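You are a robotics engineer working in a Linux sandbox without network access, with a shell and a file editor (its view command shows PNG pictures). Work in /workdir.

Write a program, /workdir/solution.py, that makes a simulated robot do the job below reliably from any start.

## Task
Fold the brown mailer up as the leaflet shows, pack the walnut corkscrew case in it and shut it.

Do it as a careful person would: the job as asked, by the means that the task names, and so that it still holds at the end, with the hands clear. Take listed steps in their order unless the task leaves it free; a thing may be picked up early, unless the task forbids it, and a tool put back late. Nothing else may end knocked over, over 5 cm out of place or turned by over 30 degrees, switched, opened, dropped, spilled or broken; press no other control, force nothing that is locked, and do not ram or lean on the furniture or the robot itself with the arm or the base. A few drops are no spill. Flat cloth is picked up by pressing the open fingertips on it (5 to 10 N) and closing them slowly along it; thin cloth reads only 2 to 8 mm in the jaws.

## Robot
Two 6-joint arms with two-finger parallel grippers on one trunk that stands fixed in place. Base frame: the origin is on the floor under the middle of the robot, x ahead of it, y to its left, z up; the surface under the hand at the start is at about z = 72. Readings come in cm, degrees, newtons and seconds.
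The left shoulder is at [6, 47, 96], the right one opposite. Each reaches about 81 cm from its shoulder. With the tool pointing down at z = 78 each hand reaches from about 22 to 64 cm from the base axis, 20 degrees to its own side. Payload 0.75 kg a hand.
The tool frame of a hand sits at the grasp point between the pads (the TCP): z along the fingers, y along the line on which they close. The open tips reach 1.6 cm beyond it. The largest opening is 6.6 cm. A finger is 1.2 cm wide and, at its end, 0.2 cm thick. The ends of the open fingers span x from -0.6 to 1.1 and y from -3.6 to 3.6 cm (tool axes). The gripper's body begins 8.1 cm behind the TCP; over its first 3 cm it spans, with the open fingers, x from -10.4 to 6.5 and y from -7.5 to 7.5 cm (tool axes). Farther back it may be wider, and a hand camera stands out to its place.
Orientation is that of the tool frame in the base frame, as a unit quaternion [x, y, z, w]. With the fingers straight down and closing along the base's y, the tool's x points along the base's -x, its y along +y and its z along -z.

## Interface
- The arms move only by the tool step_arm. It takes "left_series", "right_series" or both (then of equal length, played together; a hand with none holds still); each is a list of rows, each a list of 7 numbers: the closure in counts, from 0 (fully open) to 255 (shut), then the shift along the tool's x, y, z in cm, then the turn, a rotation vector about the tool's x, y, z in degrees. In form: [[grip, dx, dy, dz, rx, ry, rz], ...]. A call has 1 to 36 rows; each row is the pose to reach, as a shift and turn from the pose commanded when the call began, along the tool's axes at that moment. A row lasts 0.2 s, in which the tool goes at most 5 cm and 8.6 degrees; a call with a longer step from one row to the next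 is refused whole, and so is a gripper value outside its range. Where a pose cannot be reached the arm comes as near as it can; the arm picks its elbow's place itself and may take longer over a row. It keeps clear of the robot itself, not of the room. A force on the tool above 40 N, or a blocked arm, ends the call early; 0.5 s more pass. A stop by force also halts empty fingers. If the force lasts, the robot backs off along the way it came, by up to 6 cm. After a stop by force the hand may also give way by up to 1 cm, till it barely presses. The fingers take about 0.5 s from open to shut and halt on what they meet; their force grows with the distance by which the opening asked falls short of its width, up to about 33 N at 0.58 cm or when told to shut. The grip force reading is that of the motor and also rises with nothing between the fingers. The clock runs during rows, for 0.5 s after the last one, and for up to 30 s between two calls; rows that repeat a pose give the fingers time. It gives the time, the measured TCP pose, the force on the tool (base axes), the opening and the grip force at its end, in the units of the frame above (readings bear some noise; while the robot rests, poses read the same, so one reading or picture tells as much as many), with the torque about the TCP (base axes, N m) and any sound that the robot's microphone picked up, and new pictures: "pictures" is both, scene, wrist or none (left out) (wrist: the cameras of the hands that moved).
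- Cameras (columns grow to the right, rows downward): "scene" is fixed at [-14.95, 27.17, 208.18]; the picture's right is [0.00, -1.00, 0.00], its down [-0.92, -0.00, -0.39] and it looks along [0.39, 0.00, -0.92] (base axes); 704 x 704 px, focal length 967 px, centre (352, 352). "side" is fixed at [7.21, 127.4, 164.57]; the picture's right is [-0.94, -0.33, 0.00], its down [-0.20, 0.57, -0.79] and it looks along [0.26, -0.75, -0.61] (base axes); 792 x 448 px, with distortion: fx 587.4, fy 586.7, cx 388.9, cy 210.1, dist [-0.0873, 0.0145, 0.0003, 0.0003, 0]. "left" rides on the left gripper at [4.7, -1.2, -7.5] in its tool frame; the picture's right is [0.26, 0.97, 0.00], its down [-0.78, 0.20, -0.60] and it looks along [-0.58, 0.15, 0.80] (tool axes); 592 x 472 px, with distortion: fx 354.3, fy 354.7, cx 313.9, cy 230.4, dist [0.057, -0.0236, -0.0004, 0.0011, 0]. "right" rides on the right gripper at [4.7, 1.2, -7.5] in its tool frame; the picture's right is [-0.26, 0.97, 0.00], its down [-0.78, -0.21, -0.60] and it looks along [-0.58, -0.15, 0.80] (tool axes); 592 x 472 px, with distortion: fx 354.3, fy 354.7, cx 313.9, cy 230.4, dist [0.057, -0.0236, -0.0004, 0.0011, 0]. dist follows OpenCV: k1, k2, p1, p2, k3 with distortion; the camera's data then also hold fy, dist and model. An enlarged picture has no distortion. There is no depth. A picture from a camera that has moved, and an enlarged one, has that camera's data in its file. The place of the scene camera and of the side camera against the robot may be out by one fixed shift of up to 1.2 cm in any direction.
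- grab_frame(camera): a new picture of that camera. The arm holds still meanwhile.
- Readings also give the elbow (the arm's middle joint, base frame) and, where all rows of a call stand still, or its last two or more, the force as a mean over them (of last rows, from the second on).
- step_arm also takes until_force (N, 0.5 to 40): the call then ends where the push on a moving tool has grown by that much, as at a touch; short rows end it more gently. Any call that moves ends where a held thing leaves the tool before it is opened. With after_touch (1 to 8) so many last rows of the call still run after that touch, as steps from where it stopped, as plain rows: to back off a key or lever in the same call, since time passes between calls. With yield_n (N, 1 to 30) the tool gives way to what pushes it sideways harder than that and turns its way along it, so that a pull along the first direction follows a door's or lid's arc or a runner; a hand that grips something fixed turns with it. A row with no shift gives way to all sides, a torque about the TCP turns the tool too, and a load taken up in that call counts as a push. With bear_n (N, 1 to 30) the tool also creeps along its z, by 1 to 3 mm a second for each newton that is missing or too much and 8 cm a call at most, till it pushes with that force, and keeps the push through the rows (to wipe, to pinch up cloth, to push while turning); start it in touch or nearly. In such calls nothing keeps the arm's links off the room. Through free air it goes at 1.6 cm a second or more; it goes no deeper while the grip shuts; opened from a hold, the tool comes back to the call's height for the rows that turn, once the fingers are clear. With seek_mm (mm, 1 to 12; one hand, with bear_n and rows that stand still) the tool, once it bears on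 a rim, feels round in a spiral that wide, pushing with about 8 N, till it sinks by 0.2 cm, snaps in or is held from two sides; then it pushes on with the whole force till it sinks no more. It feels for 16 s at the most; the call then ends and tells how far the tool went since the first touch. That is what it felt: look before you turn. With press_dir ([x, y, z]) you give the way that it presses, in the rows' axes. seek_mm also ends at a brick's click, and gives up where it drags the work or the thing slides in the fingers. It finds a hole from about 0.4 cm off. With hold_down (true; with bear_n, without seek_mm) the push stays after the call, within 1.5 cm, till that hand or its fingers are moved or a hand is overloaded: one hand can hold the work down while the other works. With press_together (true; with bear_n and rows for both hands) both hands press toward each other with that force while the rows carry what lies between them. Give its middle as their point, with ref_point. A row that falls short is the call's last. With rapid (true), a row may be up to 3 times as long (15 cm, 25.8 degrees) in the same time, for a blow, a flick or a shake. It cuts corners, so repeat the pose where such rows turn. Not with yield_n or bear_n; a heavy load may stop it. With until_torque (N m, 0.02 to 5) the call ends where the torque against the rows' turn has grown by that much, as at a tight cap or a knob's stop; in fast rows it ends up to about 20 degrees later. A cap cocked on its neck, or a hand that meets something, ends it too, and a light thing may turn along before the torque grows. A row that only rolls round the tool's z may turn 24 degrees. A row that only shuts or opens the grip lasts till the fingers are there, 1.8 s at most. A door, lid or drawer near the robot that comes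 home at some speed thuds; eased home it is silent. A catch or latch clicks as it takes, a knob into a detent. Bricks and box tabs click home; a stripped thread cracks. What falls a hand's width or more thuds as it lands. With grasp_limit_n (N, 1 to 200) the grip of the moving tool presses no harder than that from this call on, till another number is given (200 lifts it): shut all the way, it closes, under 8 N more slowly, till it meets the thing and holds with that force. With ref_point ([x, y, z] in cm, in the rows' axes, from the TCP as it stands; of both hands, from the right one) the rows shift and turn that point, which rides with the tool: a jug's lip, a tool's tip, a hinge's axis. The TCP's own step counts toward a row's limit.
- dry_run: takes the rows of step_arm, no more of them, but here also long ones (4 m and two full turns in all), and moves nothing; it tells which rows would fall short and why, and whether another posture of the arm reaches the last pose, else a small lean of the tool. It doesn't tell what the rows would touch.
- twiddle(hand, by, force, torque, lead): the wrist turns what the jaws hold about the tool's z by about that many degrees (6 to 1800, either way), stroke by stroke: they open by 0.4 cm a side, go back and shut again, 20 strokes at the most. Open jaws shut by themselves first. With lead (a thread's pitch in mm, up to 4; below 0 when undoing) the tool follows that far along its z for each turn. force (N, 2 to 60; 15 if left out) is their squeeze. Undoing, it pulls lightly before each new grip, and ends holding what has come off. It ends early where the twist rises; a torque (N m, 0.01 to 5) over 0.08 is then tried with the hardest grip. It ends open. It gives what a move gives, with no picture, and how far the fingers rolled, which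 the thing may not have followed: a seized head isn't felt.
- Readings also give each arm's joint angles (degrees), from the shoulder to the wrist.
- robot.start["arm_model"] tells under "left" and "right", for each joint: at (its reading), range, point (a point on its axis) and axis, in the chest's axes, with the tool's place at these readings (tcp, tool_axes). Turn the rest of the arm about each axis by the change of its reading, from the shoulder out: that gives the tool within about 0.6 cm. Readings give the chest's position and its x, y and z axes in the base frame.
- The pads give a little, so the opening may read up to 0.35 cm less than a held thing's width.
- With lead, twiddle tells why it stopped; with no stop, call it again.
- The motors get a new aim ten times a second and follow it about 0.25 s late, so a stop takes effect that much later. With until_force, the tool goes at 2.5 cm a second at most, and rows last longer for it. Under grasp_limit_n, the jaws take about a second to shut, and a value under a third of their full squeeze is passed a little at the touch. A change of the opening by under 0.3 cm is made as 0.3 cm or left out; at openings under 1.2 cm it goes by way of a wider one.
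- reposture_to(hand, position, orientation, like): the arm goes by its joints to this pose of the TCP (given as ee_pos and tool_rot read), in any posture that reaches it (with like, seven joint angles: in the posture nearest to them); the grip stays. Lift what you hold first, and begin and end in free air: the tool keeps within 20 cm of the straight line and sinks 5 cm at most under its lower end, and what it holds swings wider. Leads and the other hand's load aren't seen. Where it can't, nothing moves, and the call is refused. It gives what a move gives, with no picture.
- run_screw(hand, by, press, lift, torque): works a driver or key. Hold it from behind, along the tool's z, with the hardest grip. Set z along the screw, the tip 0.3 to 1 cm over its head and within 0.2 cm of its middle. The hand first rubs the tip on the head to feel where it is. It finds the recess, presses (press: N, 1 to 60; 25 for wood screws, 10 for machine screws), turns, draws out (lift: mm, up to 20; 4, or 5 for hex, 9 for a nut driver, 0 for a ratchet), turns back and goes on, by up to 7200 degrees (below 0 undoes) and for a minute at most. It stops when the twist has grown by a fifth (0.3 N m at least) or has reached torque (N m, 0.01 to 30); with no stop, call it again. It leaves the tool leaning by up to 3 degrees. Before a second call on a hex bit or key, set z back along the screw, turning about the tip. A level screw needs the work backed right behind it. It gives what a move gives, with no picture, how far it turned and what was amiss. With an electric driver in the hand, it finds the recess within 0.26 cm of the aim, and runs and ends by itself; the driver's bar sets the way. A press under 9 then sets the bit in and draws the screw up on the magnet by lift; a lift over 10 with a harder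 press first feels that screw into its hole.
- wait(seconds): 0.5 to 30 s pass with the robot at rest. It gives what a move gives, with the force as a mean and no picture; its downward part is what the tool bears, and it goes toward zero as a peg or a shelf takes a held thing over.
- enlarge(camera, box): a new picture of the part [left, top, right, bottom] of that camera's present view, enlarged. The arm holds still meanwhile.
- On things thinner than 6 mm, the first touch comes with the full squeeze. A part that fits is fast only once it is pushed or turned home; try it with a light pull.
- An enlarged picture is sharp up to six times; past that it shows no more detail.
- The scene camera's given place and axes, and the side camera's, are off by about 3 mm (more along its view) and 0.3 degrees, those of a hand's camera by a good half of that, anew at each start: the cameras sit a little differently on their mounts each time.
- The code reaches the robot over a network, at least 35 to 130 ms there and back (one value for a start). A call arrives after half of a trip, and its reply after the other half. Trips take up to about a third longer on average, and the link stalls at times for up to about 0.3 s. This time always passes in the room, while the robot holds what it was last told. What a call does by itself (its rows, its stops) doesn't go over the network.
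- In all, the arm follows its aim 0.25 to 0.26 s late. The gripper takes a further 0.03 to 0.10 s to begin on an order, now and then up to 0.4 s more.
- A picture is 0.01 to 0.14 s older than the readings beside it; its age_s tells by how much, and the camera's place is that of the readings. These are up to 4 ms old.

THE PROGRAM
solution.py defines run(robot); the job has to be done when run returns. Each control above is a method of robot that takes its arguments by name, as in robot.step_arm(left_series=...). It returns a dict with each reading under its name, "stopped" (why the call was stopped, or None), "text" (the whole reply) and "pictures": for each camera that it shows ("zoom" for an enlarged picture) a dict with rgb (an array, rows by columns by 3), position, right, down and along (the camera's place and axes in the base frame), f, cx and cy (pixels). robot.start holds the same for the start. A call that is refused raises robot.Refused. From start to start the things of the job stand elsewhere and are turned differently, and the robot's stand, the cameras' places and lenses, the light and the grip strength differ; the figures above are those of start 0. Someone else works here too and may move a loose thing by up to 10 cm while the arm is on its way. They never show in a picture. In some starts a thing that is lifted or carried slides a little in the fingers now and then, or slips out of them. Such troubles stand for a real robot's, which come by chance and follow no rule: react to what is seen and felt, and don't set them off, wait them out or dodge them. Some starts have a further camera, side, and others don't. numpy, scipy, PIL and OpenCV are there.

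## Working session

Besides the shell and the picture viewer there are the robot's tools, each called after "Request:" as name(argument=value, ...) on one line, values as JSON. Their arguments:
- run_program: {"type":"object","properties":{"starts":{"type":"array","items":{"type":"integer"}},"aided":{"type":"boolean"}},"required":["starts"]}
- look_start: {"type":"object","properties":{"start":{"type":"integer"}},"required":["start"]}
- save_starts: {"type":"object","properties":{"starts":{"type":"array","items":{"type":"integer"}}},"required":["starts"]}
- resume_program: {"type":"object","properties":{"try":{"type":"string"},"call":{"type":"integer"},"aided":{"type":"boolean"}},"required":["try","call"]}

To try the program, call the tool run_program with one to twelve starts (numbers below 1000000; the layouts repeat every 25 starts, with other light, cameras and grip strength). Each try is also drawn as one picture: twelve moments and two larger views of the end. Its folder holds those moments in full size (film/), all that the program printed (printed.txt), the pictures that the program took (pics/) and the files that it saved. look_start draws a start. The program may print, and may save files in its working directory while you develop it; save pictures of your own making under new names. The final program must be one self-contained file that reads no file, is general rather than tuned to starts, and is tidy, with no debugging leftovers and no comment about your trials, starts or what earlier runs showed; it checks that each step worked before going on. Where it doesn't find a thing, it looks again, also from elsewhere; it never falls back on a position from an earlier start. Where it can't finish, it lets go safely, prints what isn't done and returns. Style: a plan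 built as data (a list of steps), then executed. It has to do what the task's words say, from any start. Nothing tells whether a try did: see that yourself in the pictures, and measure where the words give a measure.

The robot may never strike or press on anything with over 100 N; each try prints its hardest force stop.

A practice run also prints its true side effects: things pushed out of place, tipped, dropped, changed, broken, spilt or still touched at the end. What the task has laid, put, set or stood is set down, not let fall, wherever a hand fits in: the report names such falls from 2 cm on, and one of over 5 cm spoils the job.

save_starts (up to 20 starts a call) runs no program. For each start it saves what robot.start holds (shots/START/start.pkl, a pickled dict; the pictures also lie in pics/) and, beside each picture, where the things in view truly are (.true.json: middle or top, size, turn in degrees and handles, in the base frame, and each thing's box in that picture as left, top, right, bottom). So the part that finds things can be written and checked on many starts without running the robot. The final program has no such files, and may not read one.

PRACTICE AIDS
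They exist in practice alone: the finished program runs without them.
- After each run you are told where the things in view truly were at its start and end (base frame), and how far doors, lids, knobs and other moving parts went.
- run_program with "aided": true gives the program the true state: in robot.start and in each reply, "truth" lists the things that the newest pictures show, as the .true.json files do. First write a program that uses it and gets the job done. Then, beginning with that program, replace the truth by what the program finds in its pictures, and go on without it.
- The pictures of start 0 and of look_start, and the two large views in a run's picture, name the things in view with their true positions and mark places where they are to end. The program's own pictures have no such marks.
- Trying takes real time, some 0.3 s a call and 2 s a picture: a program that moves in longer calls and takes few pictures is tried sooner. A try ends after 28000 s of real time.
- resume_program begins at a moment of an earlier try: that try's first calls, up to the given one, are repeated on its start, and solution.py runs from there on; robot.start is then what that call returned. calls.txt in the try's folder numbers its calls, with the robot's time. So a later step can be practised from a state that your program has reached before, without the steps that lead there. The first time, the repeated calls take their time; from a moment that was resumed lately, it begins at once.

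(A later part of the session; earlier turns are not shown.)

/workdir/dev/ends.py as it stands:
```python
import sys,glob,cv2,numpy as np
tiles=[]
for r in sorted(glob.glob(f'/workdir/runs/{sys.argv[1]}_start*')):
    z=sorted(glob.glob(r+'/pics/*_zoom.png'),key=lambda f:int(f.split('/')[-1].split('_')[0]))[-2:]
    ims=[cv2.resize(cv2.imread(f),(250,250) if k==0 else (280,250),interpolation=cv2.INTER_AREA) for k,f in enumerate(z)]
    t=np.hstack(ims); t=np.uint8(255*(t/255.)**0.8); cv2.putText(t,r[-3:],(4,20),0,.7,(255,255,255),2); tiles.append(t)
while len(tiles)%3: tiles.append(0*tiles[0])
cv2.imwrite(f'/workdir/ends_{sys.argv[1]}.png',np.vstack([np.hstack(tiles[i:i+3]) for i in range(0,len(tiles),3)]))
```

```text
truly, at the end (base frame, cm): brown mailer middle [40.1, 0.8, 72.1], turned -89.0 degrees; walnut corkscrew case middle [40.8, 0.7, 73.7], turned -93.0 degrees; brown mailer inside top [40.5, 0.9, 72.3], turned -89.0 degrees; brown mailer left wall top middle [40.0, 9.4, 77.0], turned to 80.9 degrees (shut 90.0, open 0.0); brown mailer left front ear middle [37.0, 9.3, 74.4], turned to 89.5 degrees (shut 90.0, open 0.0); brown mailer left outer wall middle [39.9, 9.7, 74.6], turned to 89.5 degrees (shut 90.0, open 0.0); brown mailer left inner wall middle [40.0, 9.0, 74.7], turned to 98.1 degrees (shut 90.0, open 0.0); brown mailer right wall top middle [40.2, -7.7, 77.0], turned to 81.8 degrees (shut 90.0, open 0.0); brown mailer left lid wing middle [40.0, 8.3, 75.0], turned to 97.4 degrees (shut 90.0, open 0.0); brown mailer left back ear middle [42.8, 9.4, 74.4], turned to 89.4 degrees (shut 90.0, open 0.0); brown mailer right front ear middle [37.3, -7.7, 74.4], turned to 89.4 degrees (shut 90.0, open 0.0); brown mailer right outer wall middle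 [40.2, -8.0, 74.6], turned to 89.5 degrees (shut 90.0, open 0.0); brown mailer right inner wall middle [40.2, -7.3, 74.7], turned to 97.2 degrees (shut 90.0, open 0.0); brown mailer right lid wing middle [40.2, -6.6, 75.0], turned to 98.2 degrees (shut 90.0, open 0.0); brown mailer right back ear middle [43.1, -7.6, 74.4], turned to 89.4 degrees (shut 90.0, open 0.0); brown mailer lid middle [40.1, 0.8, 76.7], turned to 91.5 degrees (shut 90.0, open 0.0)
truly, parts that move: brown mailer left outer wall turns from 90 (shut) to 0 (open) degrees: -0 at the start, -0 to 90.7 on the way, 89.5 at the end; brown mailer left front ear turns from 90 (shut) to 0 (open) degrees: -0 at the start, -27.9 to 159.8 on the way, 89.5 at the end; brown mailer left wall top turns from 90 (shut) to 0 (open) degrees: -0 at the start, -0 to 98.5 on the way, 80.9 at the end; brown mailer left inner wall turns from 90 (shut) to 0 (open) degrees: 0 at the start, 0 to 109.7 on the way, 98.1 at the end; brown mailer left back ear turns from 90 (shut) to 0 (open) degrees: 0 at the start, -37.4 to 159.1 on the way, 89.4 at the end; brown mailer front wall turns from 90 (shut) to 0 (open) degrees: 0 at the start, 0 to 146.2 on the way, 89.3 at the end; brown mailer right inner wall turns from 90 (shut) to 0 (open) degrees: 0 at the start, 0 to 104.3 on the way, 97.2 at the end; brown mailer right wall top turns from 90 (shut) to 0 (open) degrees: 0 at the start, -0.7 to 98.2 on the way, 81.8 at the end
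calibrate the left arm
calibrate the right arm
move the case out of the way of the front wall
move the case out of the way of the front wall
set the mailer square for the front wall
set the mailer square for the front wall
calibrate the left arm at the place of work
calibrate the right arm at the place of work
feel the table with the left hand
feel the table with the right hand
raise the front wall
set the mailer square for the back wall
lift the lid
raise the back wall
set the mailer square for the first ear
fold in the left back ear
set the mailer square for the ears and side walls
fold in the left front ear
fold in the right back ear
fold in the right front ear
set the back wall upright
raise the right outer wall
set the mailer square for the ears and side walls
roll in the right inner wall
raise the left outer wall
set the mailer square for the ears and side walls
roll in the left inner wall
pack the case
set the mailer square for the lid
fold the right wing
fold the left wing
fold the tuck flap
close the lid
press the lid home
Done: the case is in the mailer and the mailer is shut.

start 194: the program ran to its end; ended at 1171 s after 487 calls; force stops 1, the hardest at 40 N; side effects: none; picture: runs/098_start194/film.png
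truly, at the start (base frame, cm): brown mailer middle [33.7, 14.2, 72.1], turned -107.0 degrees; walnut corkscrew case middle [58.9, -11.6, 73.4], turned 161.0 degrees; brown mailer inside top [34.1, 14.1, 72.3], turned -107.0 degrees; brown mailer left outer wall middle [36.9, 25.0, 72.1], turned to -0.0 degrees (shut 90.0, open 0.0); brown mailer left wall top middle [37.7, 27.6, 72.1], turned to -0.0 degrees (shut 90.0, open 0.0); brown mailer left front ear middle [29.6, 26.6, 72.1], turned to -0.0 degrees (shut 90.0, open 0.0); brown mailer left inner wall middle [38.4, 30.2, 72.1], turned to 0.0 degrees (shut 90.0, open 0.0); brown mailer left back ear middle [43.8, 22.4, 72.1], turned to 0.0 degrees (shut 90.0, open 0.0); brown mailer front wall middle [26.5, 16.4, 72.1], turned to 0.0 degrees (shut 90.0, open 0.0); brown mailer back wall middle [40.9, 12.1, 72.1], turned to -0.0 degrees (shut 90.0, open 0.0); brown mailer left lid wing middle [50.8, 19.0, 72.1], turned to 0.0 degrees (shut 90.0, open 0.0); brown mailer lid middle [48.0, 10.0, 72.1], turned to -0.0 degrees (shut 90.0, open 0.0); brown mailer right outer wall middle [30.5, 3.5, 72.1], turned to -0.0 degrees (shut 90.0, open 0.0); brown mailer right front ear middle [23.5, 6.1, 72.1], turned to -0.0 degrees (shut 90.0, open 0.0); brown mailer right back ear middle [37.7, 1.9, 72.1], turned to 0.0 degrees (shut 90.0, open 0.0); brown mailer right wall top middle [29.7, 0.8, 72.1], turned to 0.0 degrees (shut 90.0, open 0.0)
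truly, at the end (base frame, cm): brown mailer middle [40.1, 1.2, 72.1], turned -93.0 degrees; walnut corkscrew case middle [40.7, 1.6, 73.7], turned -95.0 degrees; brown mailer inside top [40.5, 1.2, 72.3], turned -93.0 degrees; brown mailer left wall top middle [40.6, 9.7, 77.0], turned to 82.4 degrees (shut 90.0, open 0.0); brown mailer left front ear middle [37.7, 9.9, 74.4], turned to 89.4 degrees (shut 90.0, open 0.0); brown mailer right wall top middle [39.6, -7.3, 77.0], turned to 81.6 degrees (shut 90.0, open 0.0); brown mailer left outer wall middle [40.7, 10.0, 74.6], turned to 89.4 degrees (shut 90.0, open 0.0); brown mailer left inner wall middle [40.6, 9.3, 74.7], turned to 96.7 degrees (shut 90.0, open 0.0); brown mailer left lid wing middle [40.6, 8.6, 75.0], turned to 98.2 degrees (shut 90.0, open 0.0); brown mailer right front ear middle [36.7, -7.1, 74.4], turned to 89.4 degrees (shut 90.0, open 0.0); brown mailer right outer wall middle [39.6, -7.6, 74.6], turned to 89.5 degrees (shut 90.0, open 0.0); brown mailer left back ear middle [43.5, 9.5, 74.4], turned to 89.4 degrees (shut 90.0, open 0.0); brown mailer right inner wall middle [39.7, -6.9, 74.7], turned to 97.4 degrees (shut 90.0, open 0.0); brown mailer right lid wing middle [39.7, -6.3, 75.0], turned to 96.9 degrees (shut 90.0, open 0.0); brown mailer right back ear middle [42.5, -7.5, 74.4], turned to 89.4 degrees (shut 90.0, open 0.0); grooved oak batten middle [48.0, 64.0, 81.1], turned -90.0 degrees
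truly, parts that move: brown mailer left outer wall turns from 90 (shut) to 0 (open) degrees: -0 at the start, -0 to 90.7 on the way, 89.4 at the end; brown mailer left wall top turns from 90 (shut) to 0 (open) degrees: -0 at the start, -0 to 98.9 on the way, 82.4 at the end; brown mailer left front ear turns from 90 (shut) to 0 (open) degrees: -0 at the start, -42.7 to 154.2 on the way, 89.4 at the end; brown mailer left inner wall turns from 90 (shut) to 0 (open) degrees: 0 at the start, 0 to 105 on the way, 96.7 at the end; brown mailer left back ear turns from 90 (shut) to 0 (open) degrees: 0 at the start, -36.6 to 164.1 on the way, 89.4 at the end; brown mailer front wall turns from 90 (shut) to 0 (open) degrees: 0 at the start, 0 to 150.2 on the way, 89.3 at the end; brown mailer back wall turns from 90 (shut) to 0 (open) degrees: -0 at the start, -0 to 150.6 on the way, 91.2 at the end; brown mailer left lid wing turns from 90 (shut) to 0 (open) degrees: 0 at the start, -0.2 to 172 on the way, 98.2 at the end
calibrate the left arm
calibrate the right arm
move the case out of the way of the front wall
move the case out of the way of the front wall
set the mailer square for the front wall
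calibrate the left arm at the place of work
calibrate the right arm at the place of work
feel the table with the left hand
feel the table with the right hand
raise the front wall
    stopped: stopped in row 9 (right hand): the force on the tool passed its limit at 40 N (the readings are from after the stop); the commanded pose is now the measured one
set the mailer square for the front wall
raise the front wall
set the mailer square for the back wall
lift the lid
raise the back wall
set the mailer square for the first ear
fold in the left back ear
set the mailer square for the ears and side walls
fold in the left front ear
fold in the right back ear
fold in the right front ear
set the back wall upright
raise the right outer wall
set the mailer square for the ears and side walls
roll in the right inner wall
raise the left outer wall
roll in the left inner wall
pack the case
set the mailer square for the lid
fold the right wing
fold the left wing
fold the tuck flap
set the mailer square for the lid
close the lid
press the lid home
Done: the case is in the mailer and the mailer is shut.

start 196: the program ran to its end; ended at 1090 s after 440 calls; force stops 0; side effects: none; picture: runs/098_start196/film.png
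truly, at the start (base frame, cm): brown mailer middle [30.7, 8.2, 72.1], turned -58.0 degrees; walnut corkscrew case middle [46.4, -10.3, 73.4], turned -119.0 degrees; brown mailer inside top [31.0, 8.4, 72.3], turned -58.0 degrees; brown mailer back wall middle [37.1, 12.2, 72.1], turned to -0.0 degrees (shut 90.0, open 0.0); brown mailer lid middle [43.3, 16.2, 72.1], turned to -0.0 degrees (shut 90.0, open 0.0); brown mailer left lid wing middle [38.4, 24.2, 72.1], turned to 0.0 degrees (shut 90.0, open 0.0); brown mailer left back ear middle [31.2, 21.2, 72.1], turned to 0.0 degrees (shut 90.0, open 0.0); brown mailer tuck flap middle [49.3, 19.9, 72.1], turned to 0.0 degrees (shut 90.0, open 0.0); brown mailer left outer wall middle [24.7, 17.7, 72.1], turned to -0.0 degrees (shut 90.0, open 0.0); brown mailer left wall top middle [23.2, 20.0, 72.1], turned to -0.0 degrees (shut 90.0, open 0.0); brown mailer right lid wing middle [48.4, 8.3, 72.1], turned to 0.0 degrees (shut 90.0, open 0.0); brown mailer right back ear middle [42.6, 3.1, 72.1], turned to 0.0 degrees (shut 90.0, open 0.0); brown mailer left inner wall middle [21.8, 22.3, 72.1], turned to -0.0 degrees (shut 90.0, open 0.0); brown mailer front wall middle [24.3, 4.2, 72.1], turned to 0.0 degrees (shut 90.0, open 0.0); brown mailer right outer wall middle [36.7, -1.3, 72.1], turned to -0.0 degrees (shut 90.0, open 0.0); brown mailer left front ear middle [18.7, 13.3, 72.1], turned to -0.0 degrees (shut 90.0, open 0.0)
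truly, at the end (base frame, cm): brown mailer middle [40.9, 3.2, 72.1], turned -89.0 degrees; walnut corkscrew case middle [41.4, 3.4, 73.7], turned -90.0 degrees; brown mailer inside top [41.3, 3.3, 72.3], turned -89.0 degrees; brown mailer left wall top middle [40.8, 11.8, 77.0], turned to 80.4 degrees (shut 90.0, open 0.0); grooved oak batten middle [43.0, 59.0, 81.1], turned -90.0 degrees; brown mailer left front ear middle [37.8, 11.7, 74.4], turned to 89.4 degrees (shut 90.0, open 0.0); brown mailer left outer wall middle [40.8, 12.1, 74.6], turned to 89.5 degrees (shut 90.0, open 0.0); brown mailer left inner wall middle [40.8, 11.4, 74.7], turned to 98.6 degrees (shut 90.0, open 0.0); brown mailer left lid wing middle [40.8, 10.7, 75.0], turned to 97.1 degrees (shut 90.0, open 0.0); brown mailer left back ear middle [43.7, 11.8, 74.4], turned to 89.4 degrees (shut 90.0, open 0.0); grooved oak batten middle [50.0, 59.0, 81.1], turned -90.0 degrees; brown mailer right wall top middle [41.0, -5.3, 77.0], turned to 80.9 degrees (shut 90.0, open 0.0); oval beech biscuit middle [29.3, 61.6, 73.7], turned -90.0 degrees; brown mailer right front ear middle [38.0, -5.3, 74.4], turned to 89.4 degrees (shut 90.0, open 0.0); oval beech biscuit middle [24.9, 61.6, 73.7], turned -90.0 degrees; oval beech biscuit middle [33.7, 61.6, 73.7], turned -90.0 degrees
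truly, parts that move: brown mailer back wall turns from 90 (shut) to 0 (open) degrees: -0 at the start, -0 to 148.4 on the way, 91.2 at the end; brown mailer lid turns from 90 (shut) to 0 (open) degrees: -0 at the start, -8.2 to 91.5 on the way, 91.5 at the end; brown mailer left lid wing turns from 90 (shut) to 0 (open) degrees: 0 at the start, 0 to 172 on the way, 97.1 at the end; brown mailer left back ear turns from 90 (shut) to 0 (open) degrees: 0 at the start, -28 to 154.4 on the way, 89.4 at the end; brown mailer tuck flap turns from 90 (shut) to 0 (open) degrees: 0 at the start, -3.7 to 123.3 on the way, 87.9 at the end; brown mailer left outer wall turns from 90 (shut) to 0 (open) degrees: -0 at the start, -0 to 90.6 on the way, 89.5 at the end; brown mailer left wall top turns from 90 (shut) to 0 (open) degrees: -0 at the start, -0 to 98.6 on the way, 80.4 at the end; brown mailer right lid wing turns from 90 (shut) to 0 (open) degrees: 0 at the start, 0 to 172 on the way, 97.8 at the end
calibrate the left arm
calibrate the right arm
move the case out of the way of the front wall
set the mailer square for the front wall
set the mailer square for the front wall
feel the table with the left hand
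feel the table with the right hand
raise the front wall
set the mailer square for the back wall
lift the lid
raise the back wall
set the mailer square for the first ear
fold in the left back ear
set the mailer square for the ears and side walls
fold in the left front ear
fold in the right back ear
fold in the right front ear
set the back wall upright
raise the right outer wall
roll in the right inner wall
set the mailer square for the ears and side walls
raise the left outer wall
roll in the left inner wall
pack the case
set the mailer square for the lid
fold the right wing
fold the left wing
fold the left wing
fold the tuck flap
close the lid
press the lid home
Done: the case is in the mailer and the mailer is shut.

start 199: the program ran to its end; ended at 1092 s after 452 calls; force stops 0; side effects: none; picture: runs/098_start199/film.png
truly, at the start (base frame, cm): brown mailer middle [31.6, 12.9, 72.1], turned -105.0 degrees; walnut corkscrew case middle [58.9, -4.7, 73.4], turned 19.0 degrees; brown mailer inside top [32.0, 12.8, 72.3], turned -105.0 degrees; brown mailer left inner wall middle [36.0, 28.9, 72.1], turned to 0.0 degrees (shut 90.0, open 0.0); brown mailer left wall top middle [35.3, 26.4, 72.1], turned to -0.0 degrees (shut 90.0, open 0.0); brown mailer left back ear middle [41.6, 21.3, 72.1], turned to 0.0 degrees (shut 90.0, open 0.0); brown mailer left outer wall middle [34.6, 23.8, 72.1], turned to -0.0 degrees (shut 90.0, open 0.0); brown mailer left lid wing middle [48.6, 18.0, 72.1], turned to 0.0 degrees (shut 90.0, open 0.0); brown mailer left front ear middle [27.3, 25.2, 72.1], turned to -0.0 degrees (shut 90.0, open 0.0); mailer leaflet middle [65.5, 42.2, 85.3], turned -96.0 degrees; grooved oak batten middle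 [43.0, 59.0, 81.1], turned -90.0 degrees; brown mailer back wall middle [38.9, 10.9, 72.1], turned to -0.0 degrees (shut 90.0, open 0.0); grooved oak batten middle [50.0, 59.0, 81.1], turned -90.0 degrees; brown mailer lid middle [46.1, 9.0, 72.1], turned to -0.0 degrees (shut 90.0, open 0.0); brown mailer front wall middle [24.4, 14.9, 72.1], turned to 0.0 degrees (shut 90.0, open 0.0); brown mailer tuck flap middle [52.8, 7.1, 72.1], turned to 0.0 degrees (shut 90.0, open 0.0)
truly, at the end (base frame, cm): brown mailer middle [39.8, 0.8, 72.1], turned -92.0 degrees; walnut corkscrew case middle [40.1, 0.7, 73.7], turned 88.0 degrees; brown mailer inside top [40.2, 0.8, 72.3], turned -92.0 degrees; grooved oak batten middle [43.0, 59.0, 81.1], turned -90.0 degrees; brown mailer left wall top middle [40.0, 9.3, 77.0], turned to 81.0 degrees (shut 90.0, open 0.0); brown mailer left front ear middle [37.0, 9.4, 74.4], turned to 89.4 degrees (shut 90.0, open 0.0); brown mailer right wall top middle [39.6, -7.7, 77.0], turned to 80.9 degrees (shut 90.0, open 0.0); brown mailer left outer wall middle [40.0, 9.6, 74.6], turned to 89.5 degrees (shut 90.0, open 0.0); brown mailer left inner wall middle [40.0, 8.9, 74.7], turned to 98.0 degrees (shut 90.0, open 0.0); brown mailer left lid wing middle [40.0, 8.2, 75.0], turned to 97.8 degrees (shut 90.0, open 0.0); brown mailer right front ear middle [36.6, -7.7, 74.4], turned to 89.4 degrees (shut 90.0, open 0.0); brown mailer right outer wall middle [39.5, -8.1, 74.6], turned to 89.5 degrees (shut 90.0, open 0.0); brown mailer left back ear middle [42.9, 9.2, 74.4], turned to 89.4 degrees (shut 90.0, open 0.0); brown mailer right inner wall middle [39.6, -7.4, 74.7], turned to 98.1 degrees (shut 90.0, open 0.0); grooved oak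 batten middle [50.0, 59.0, 81.1], turned -90.0 degrees; brown mailer right lid wing middle [39.6, -6.7, 75.0], turned to 97.5 degrees (shut 90.0, open 0.0)
truly, parts that move: brown mailer left inner wall turns from 90 (shut) to 0 (open) degrees: 0 at the start, 0 to 109.7 on the way, 98 at the end; brown mailer left wall top turns from 90 (shut) to 0 (open) degrees: -0 at the start, -0 to 98.6 on the way, 81 at the end; brown mailer left back ear turns from 90 (shut) to 0 (open) degrees: 0 at the start, -32.4 to 154.7 on the way, 89.4 at the end; brown mailer left outer wall turns from 90 (shut) to 0 (open) degrees: -0 at the start, -0 to 90.7 on the way, 89.5 at the end; brown mailer left lid wing turns from 90 (shut) to 0 (open) degrees: 0 at the start, -0.1 to 172 on the way, 97.8 at the end; brown mailer left front ear turns from 90 (shut) to 0 (open) degrees: -0 at the start, -22.3 to 161.9 on the way, 89.4 at the end; brown mailer back wall turns from 90 (shut) to 0 (open) degrees: -0 at the start, -0 to 149.5 on the way, 91.2 at the end; brown mailer lid turns from 90 (shut) to 0 (open) degrees: -0 at the start, -8.5 to 91.5 on the way, 91.5 at the end
calibrate the left arm
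calibrate the right arm
move the case out of the way of the front wall
set the mailer square for the front wall
calibrate the left arm at the place of work
calibrate the right arm at the place of work
feel the table with the left hand
feel the table with the right hand
raise the front wall
set the mailer square for the back wall
lift the lid
raise the back wall
set the mailer square for the first ear
fold in the left back ear
set the mailer square for the ears and side walls
fold in the left front ear
fold in the right back ear
fold in the right front ear
set the back wall upright
raise the right outer wall
set the mailer square for the ears and side walls
roll in the right inner wall
raise the left outer wall
roll in the left inner wall
pack the case
set the mailer square for the lid
fold the right wing
fold the left wing
fold the tuck flap
set the mailer square for the lid
close the lid
press the lid home
Done: the case is in the mailer and the mailer is shut.
```

```bash
cd /workdir && python3 dev/ends.py 098; for r in 098_start179 098_start190; do echo $r; ls runs/$r/pics | grep png | grep "right\|scene" | sed 's/.png//' | tail -22 | tr '\n' ' '; echo; done; for r in runs/097_* runs/098_*; do echo -n "${r##*start}: "; grep "stopped" $r/printed.txt | cut -c14-75 | tr '\n' '|'; echo; done | grep -v ": $"; cmp solution.py final_B.py && echo same
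```

```text
098_start179
284_scene 298_scene 317_scene 320_right 340_scene 359_scene 378_scene 388_scene 406_scene 409_right 418_scene 421_right 432_scene 442_scene 456_scene 459_right 474_scene 488_scene 503_scene 516_scene 536_scene 550_scene 
098_start190
234_scene 250_scene 261_scene 276_scene 291_scene 306_scene 319_scene 338_scene 357_scene 376_scene 395_scene 398_right 407_scene 417_scene 420_right 431_scene 441_scene 455_scene 469_scene 484_scene 508_scene 522_scene 
150: stopped in row 9 (right hand): the force on the tool passed it|
151: the jaws did not close on the case|
157: the finger slipped off the edge|
170: the jaws did not close on the case|
179: stopped in row 1 (right hand): the held thing left the tool; t|
184: the jaws did not close on the case|stopped in row 18 (left hand): the force on the tool passed it|
189: the finger slipped off the edge|the finger slipped off the edge|
190: stopped in row 5 (right hand): the force on the tool passed it|stopped in row 1 (right hand): the held thing left the tool; t|
194: stopped in row 9 (right hand): the force on the tool passed it|
same
```

View /workdir/ends_098.png

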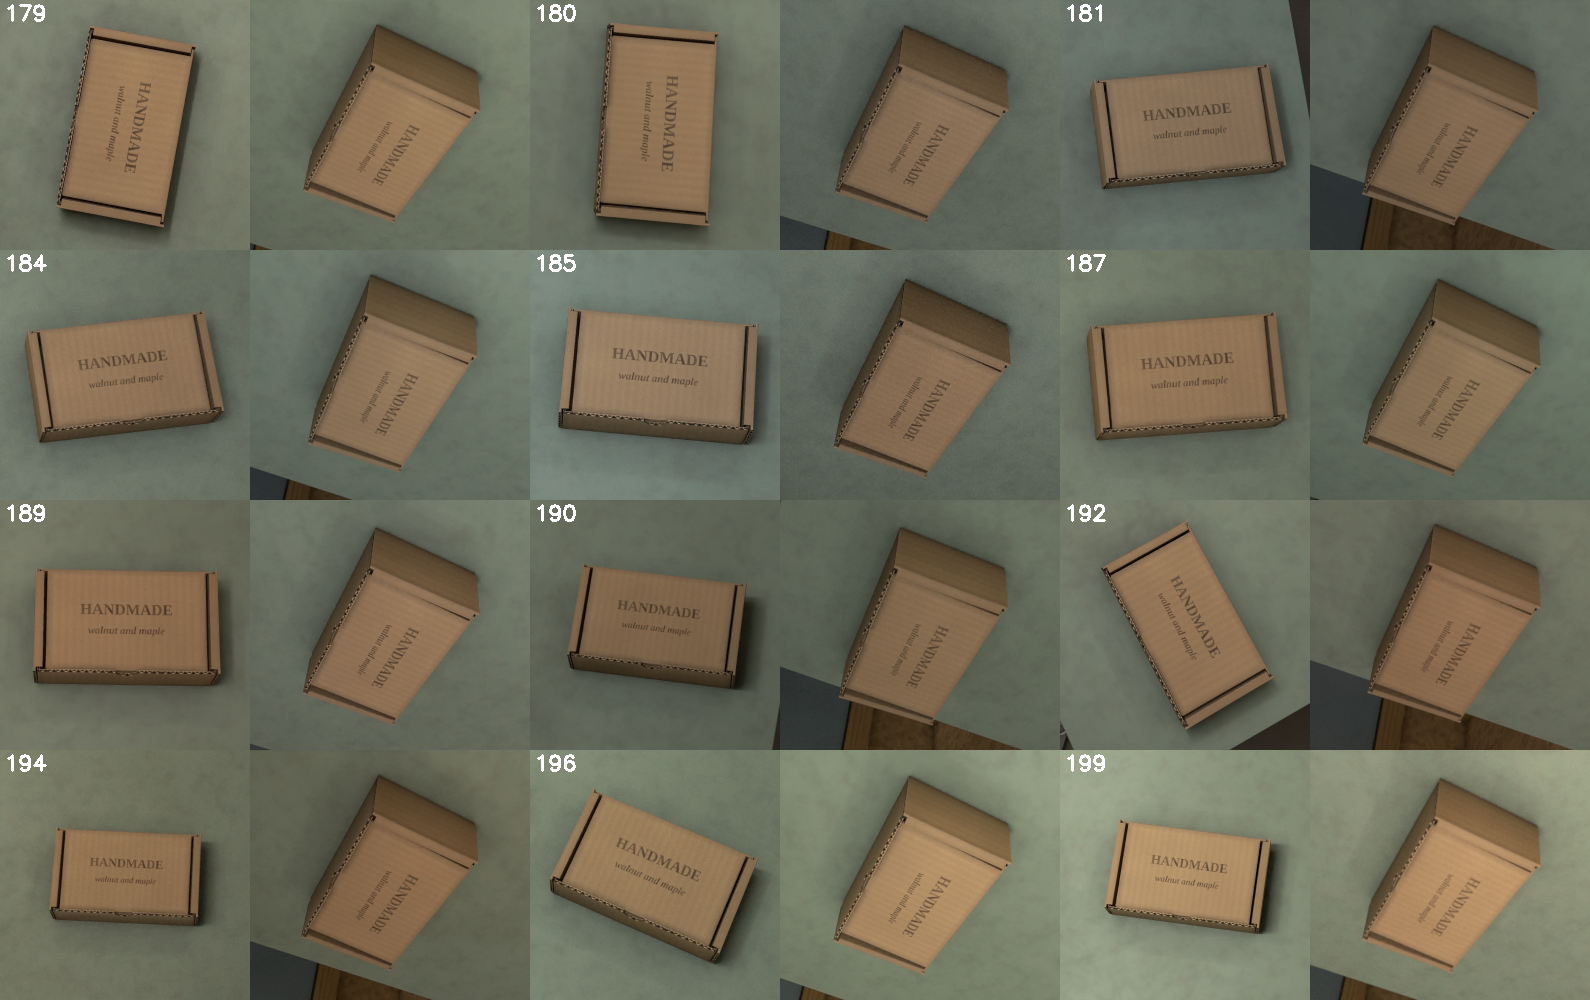

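```bash
cd /workdir && python3 - <<'E'
import cv2,numpy as np
rows=[]
for r,fs in (('098_start179',['406_scene','409_right','418_scene','432_scene']),('098_start190',['395_scene','398_right','407_scene','431_scene'])):
    ims=[]
    for f in fs:
        im=cv2.imread(f'runs/{r}/pics/{f}.png')
        im=cv2.resize(im,(400,400),interpolation=cv2.INTER_AREA); cv2.putText(im,r[-3:]+' '+f,(4,20),0,.6,(255,255,255),2); ims.append(im)
    rows.append(np.hstack(ims))
cv2.imwrite('v/pslip.png',np.vstack(rows))
E
for r in 098_start179 098_start190; do grep -c "" runs/$r/calls.txt; done; grep -il "thud\|fell\|dropped" runs/09[78]_*/printed.txt runs/09[78]_*/calls.txt
```

```text
511
483
```

View /workdir/v/pslip.png

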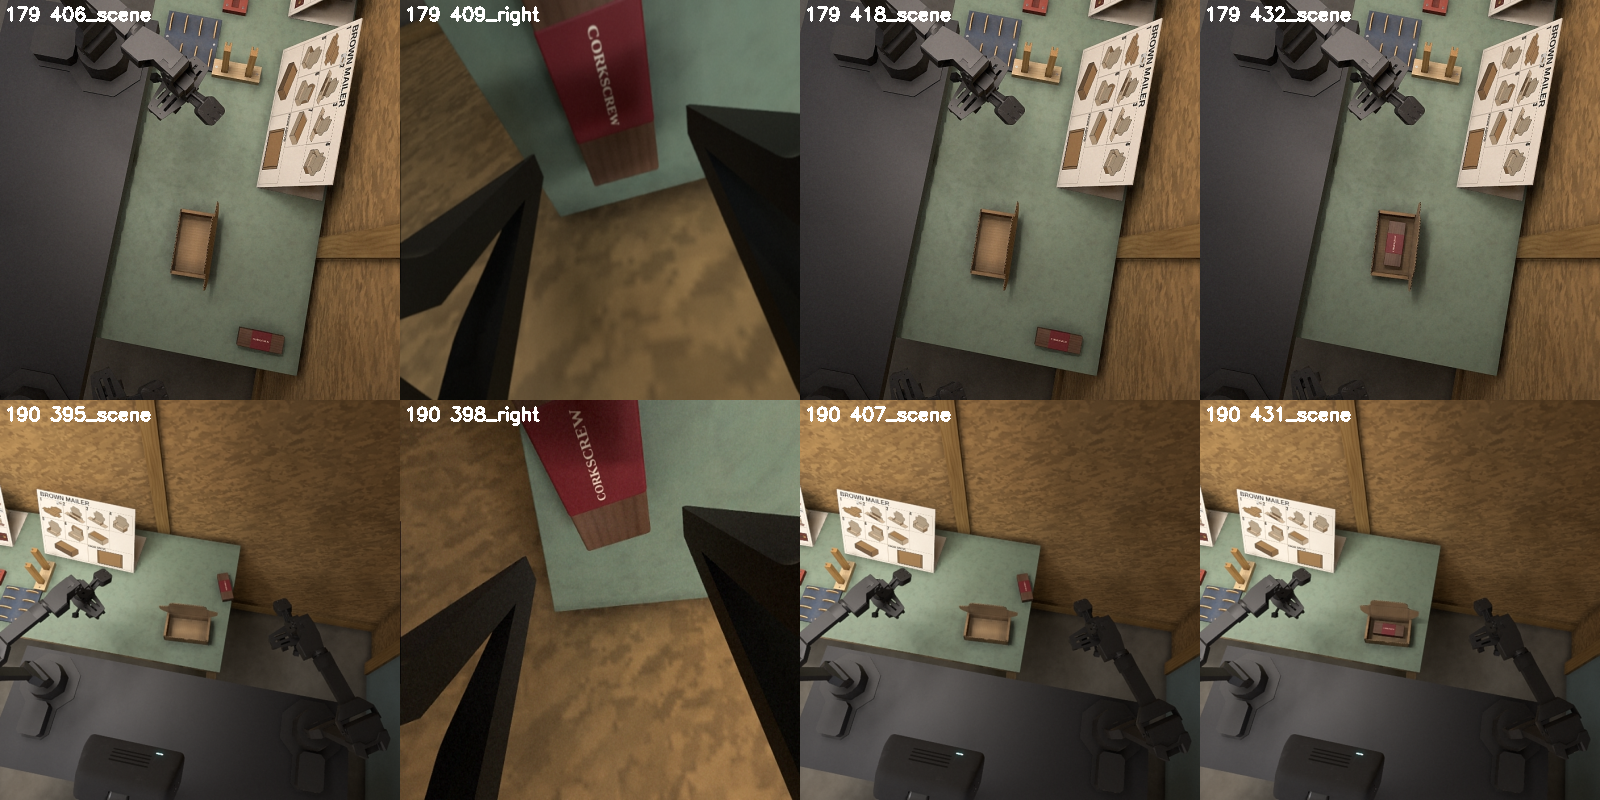

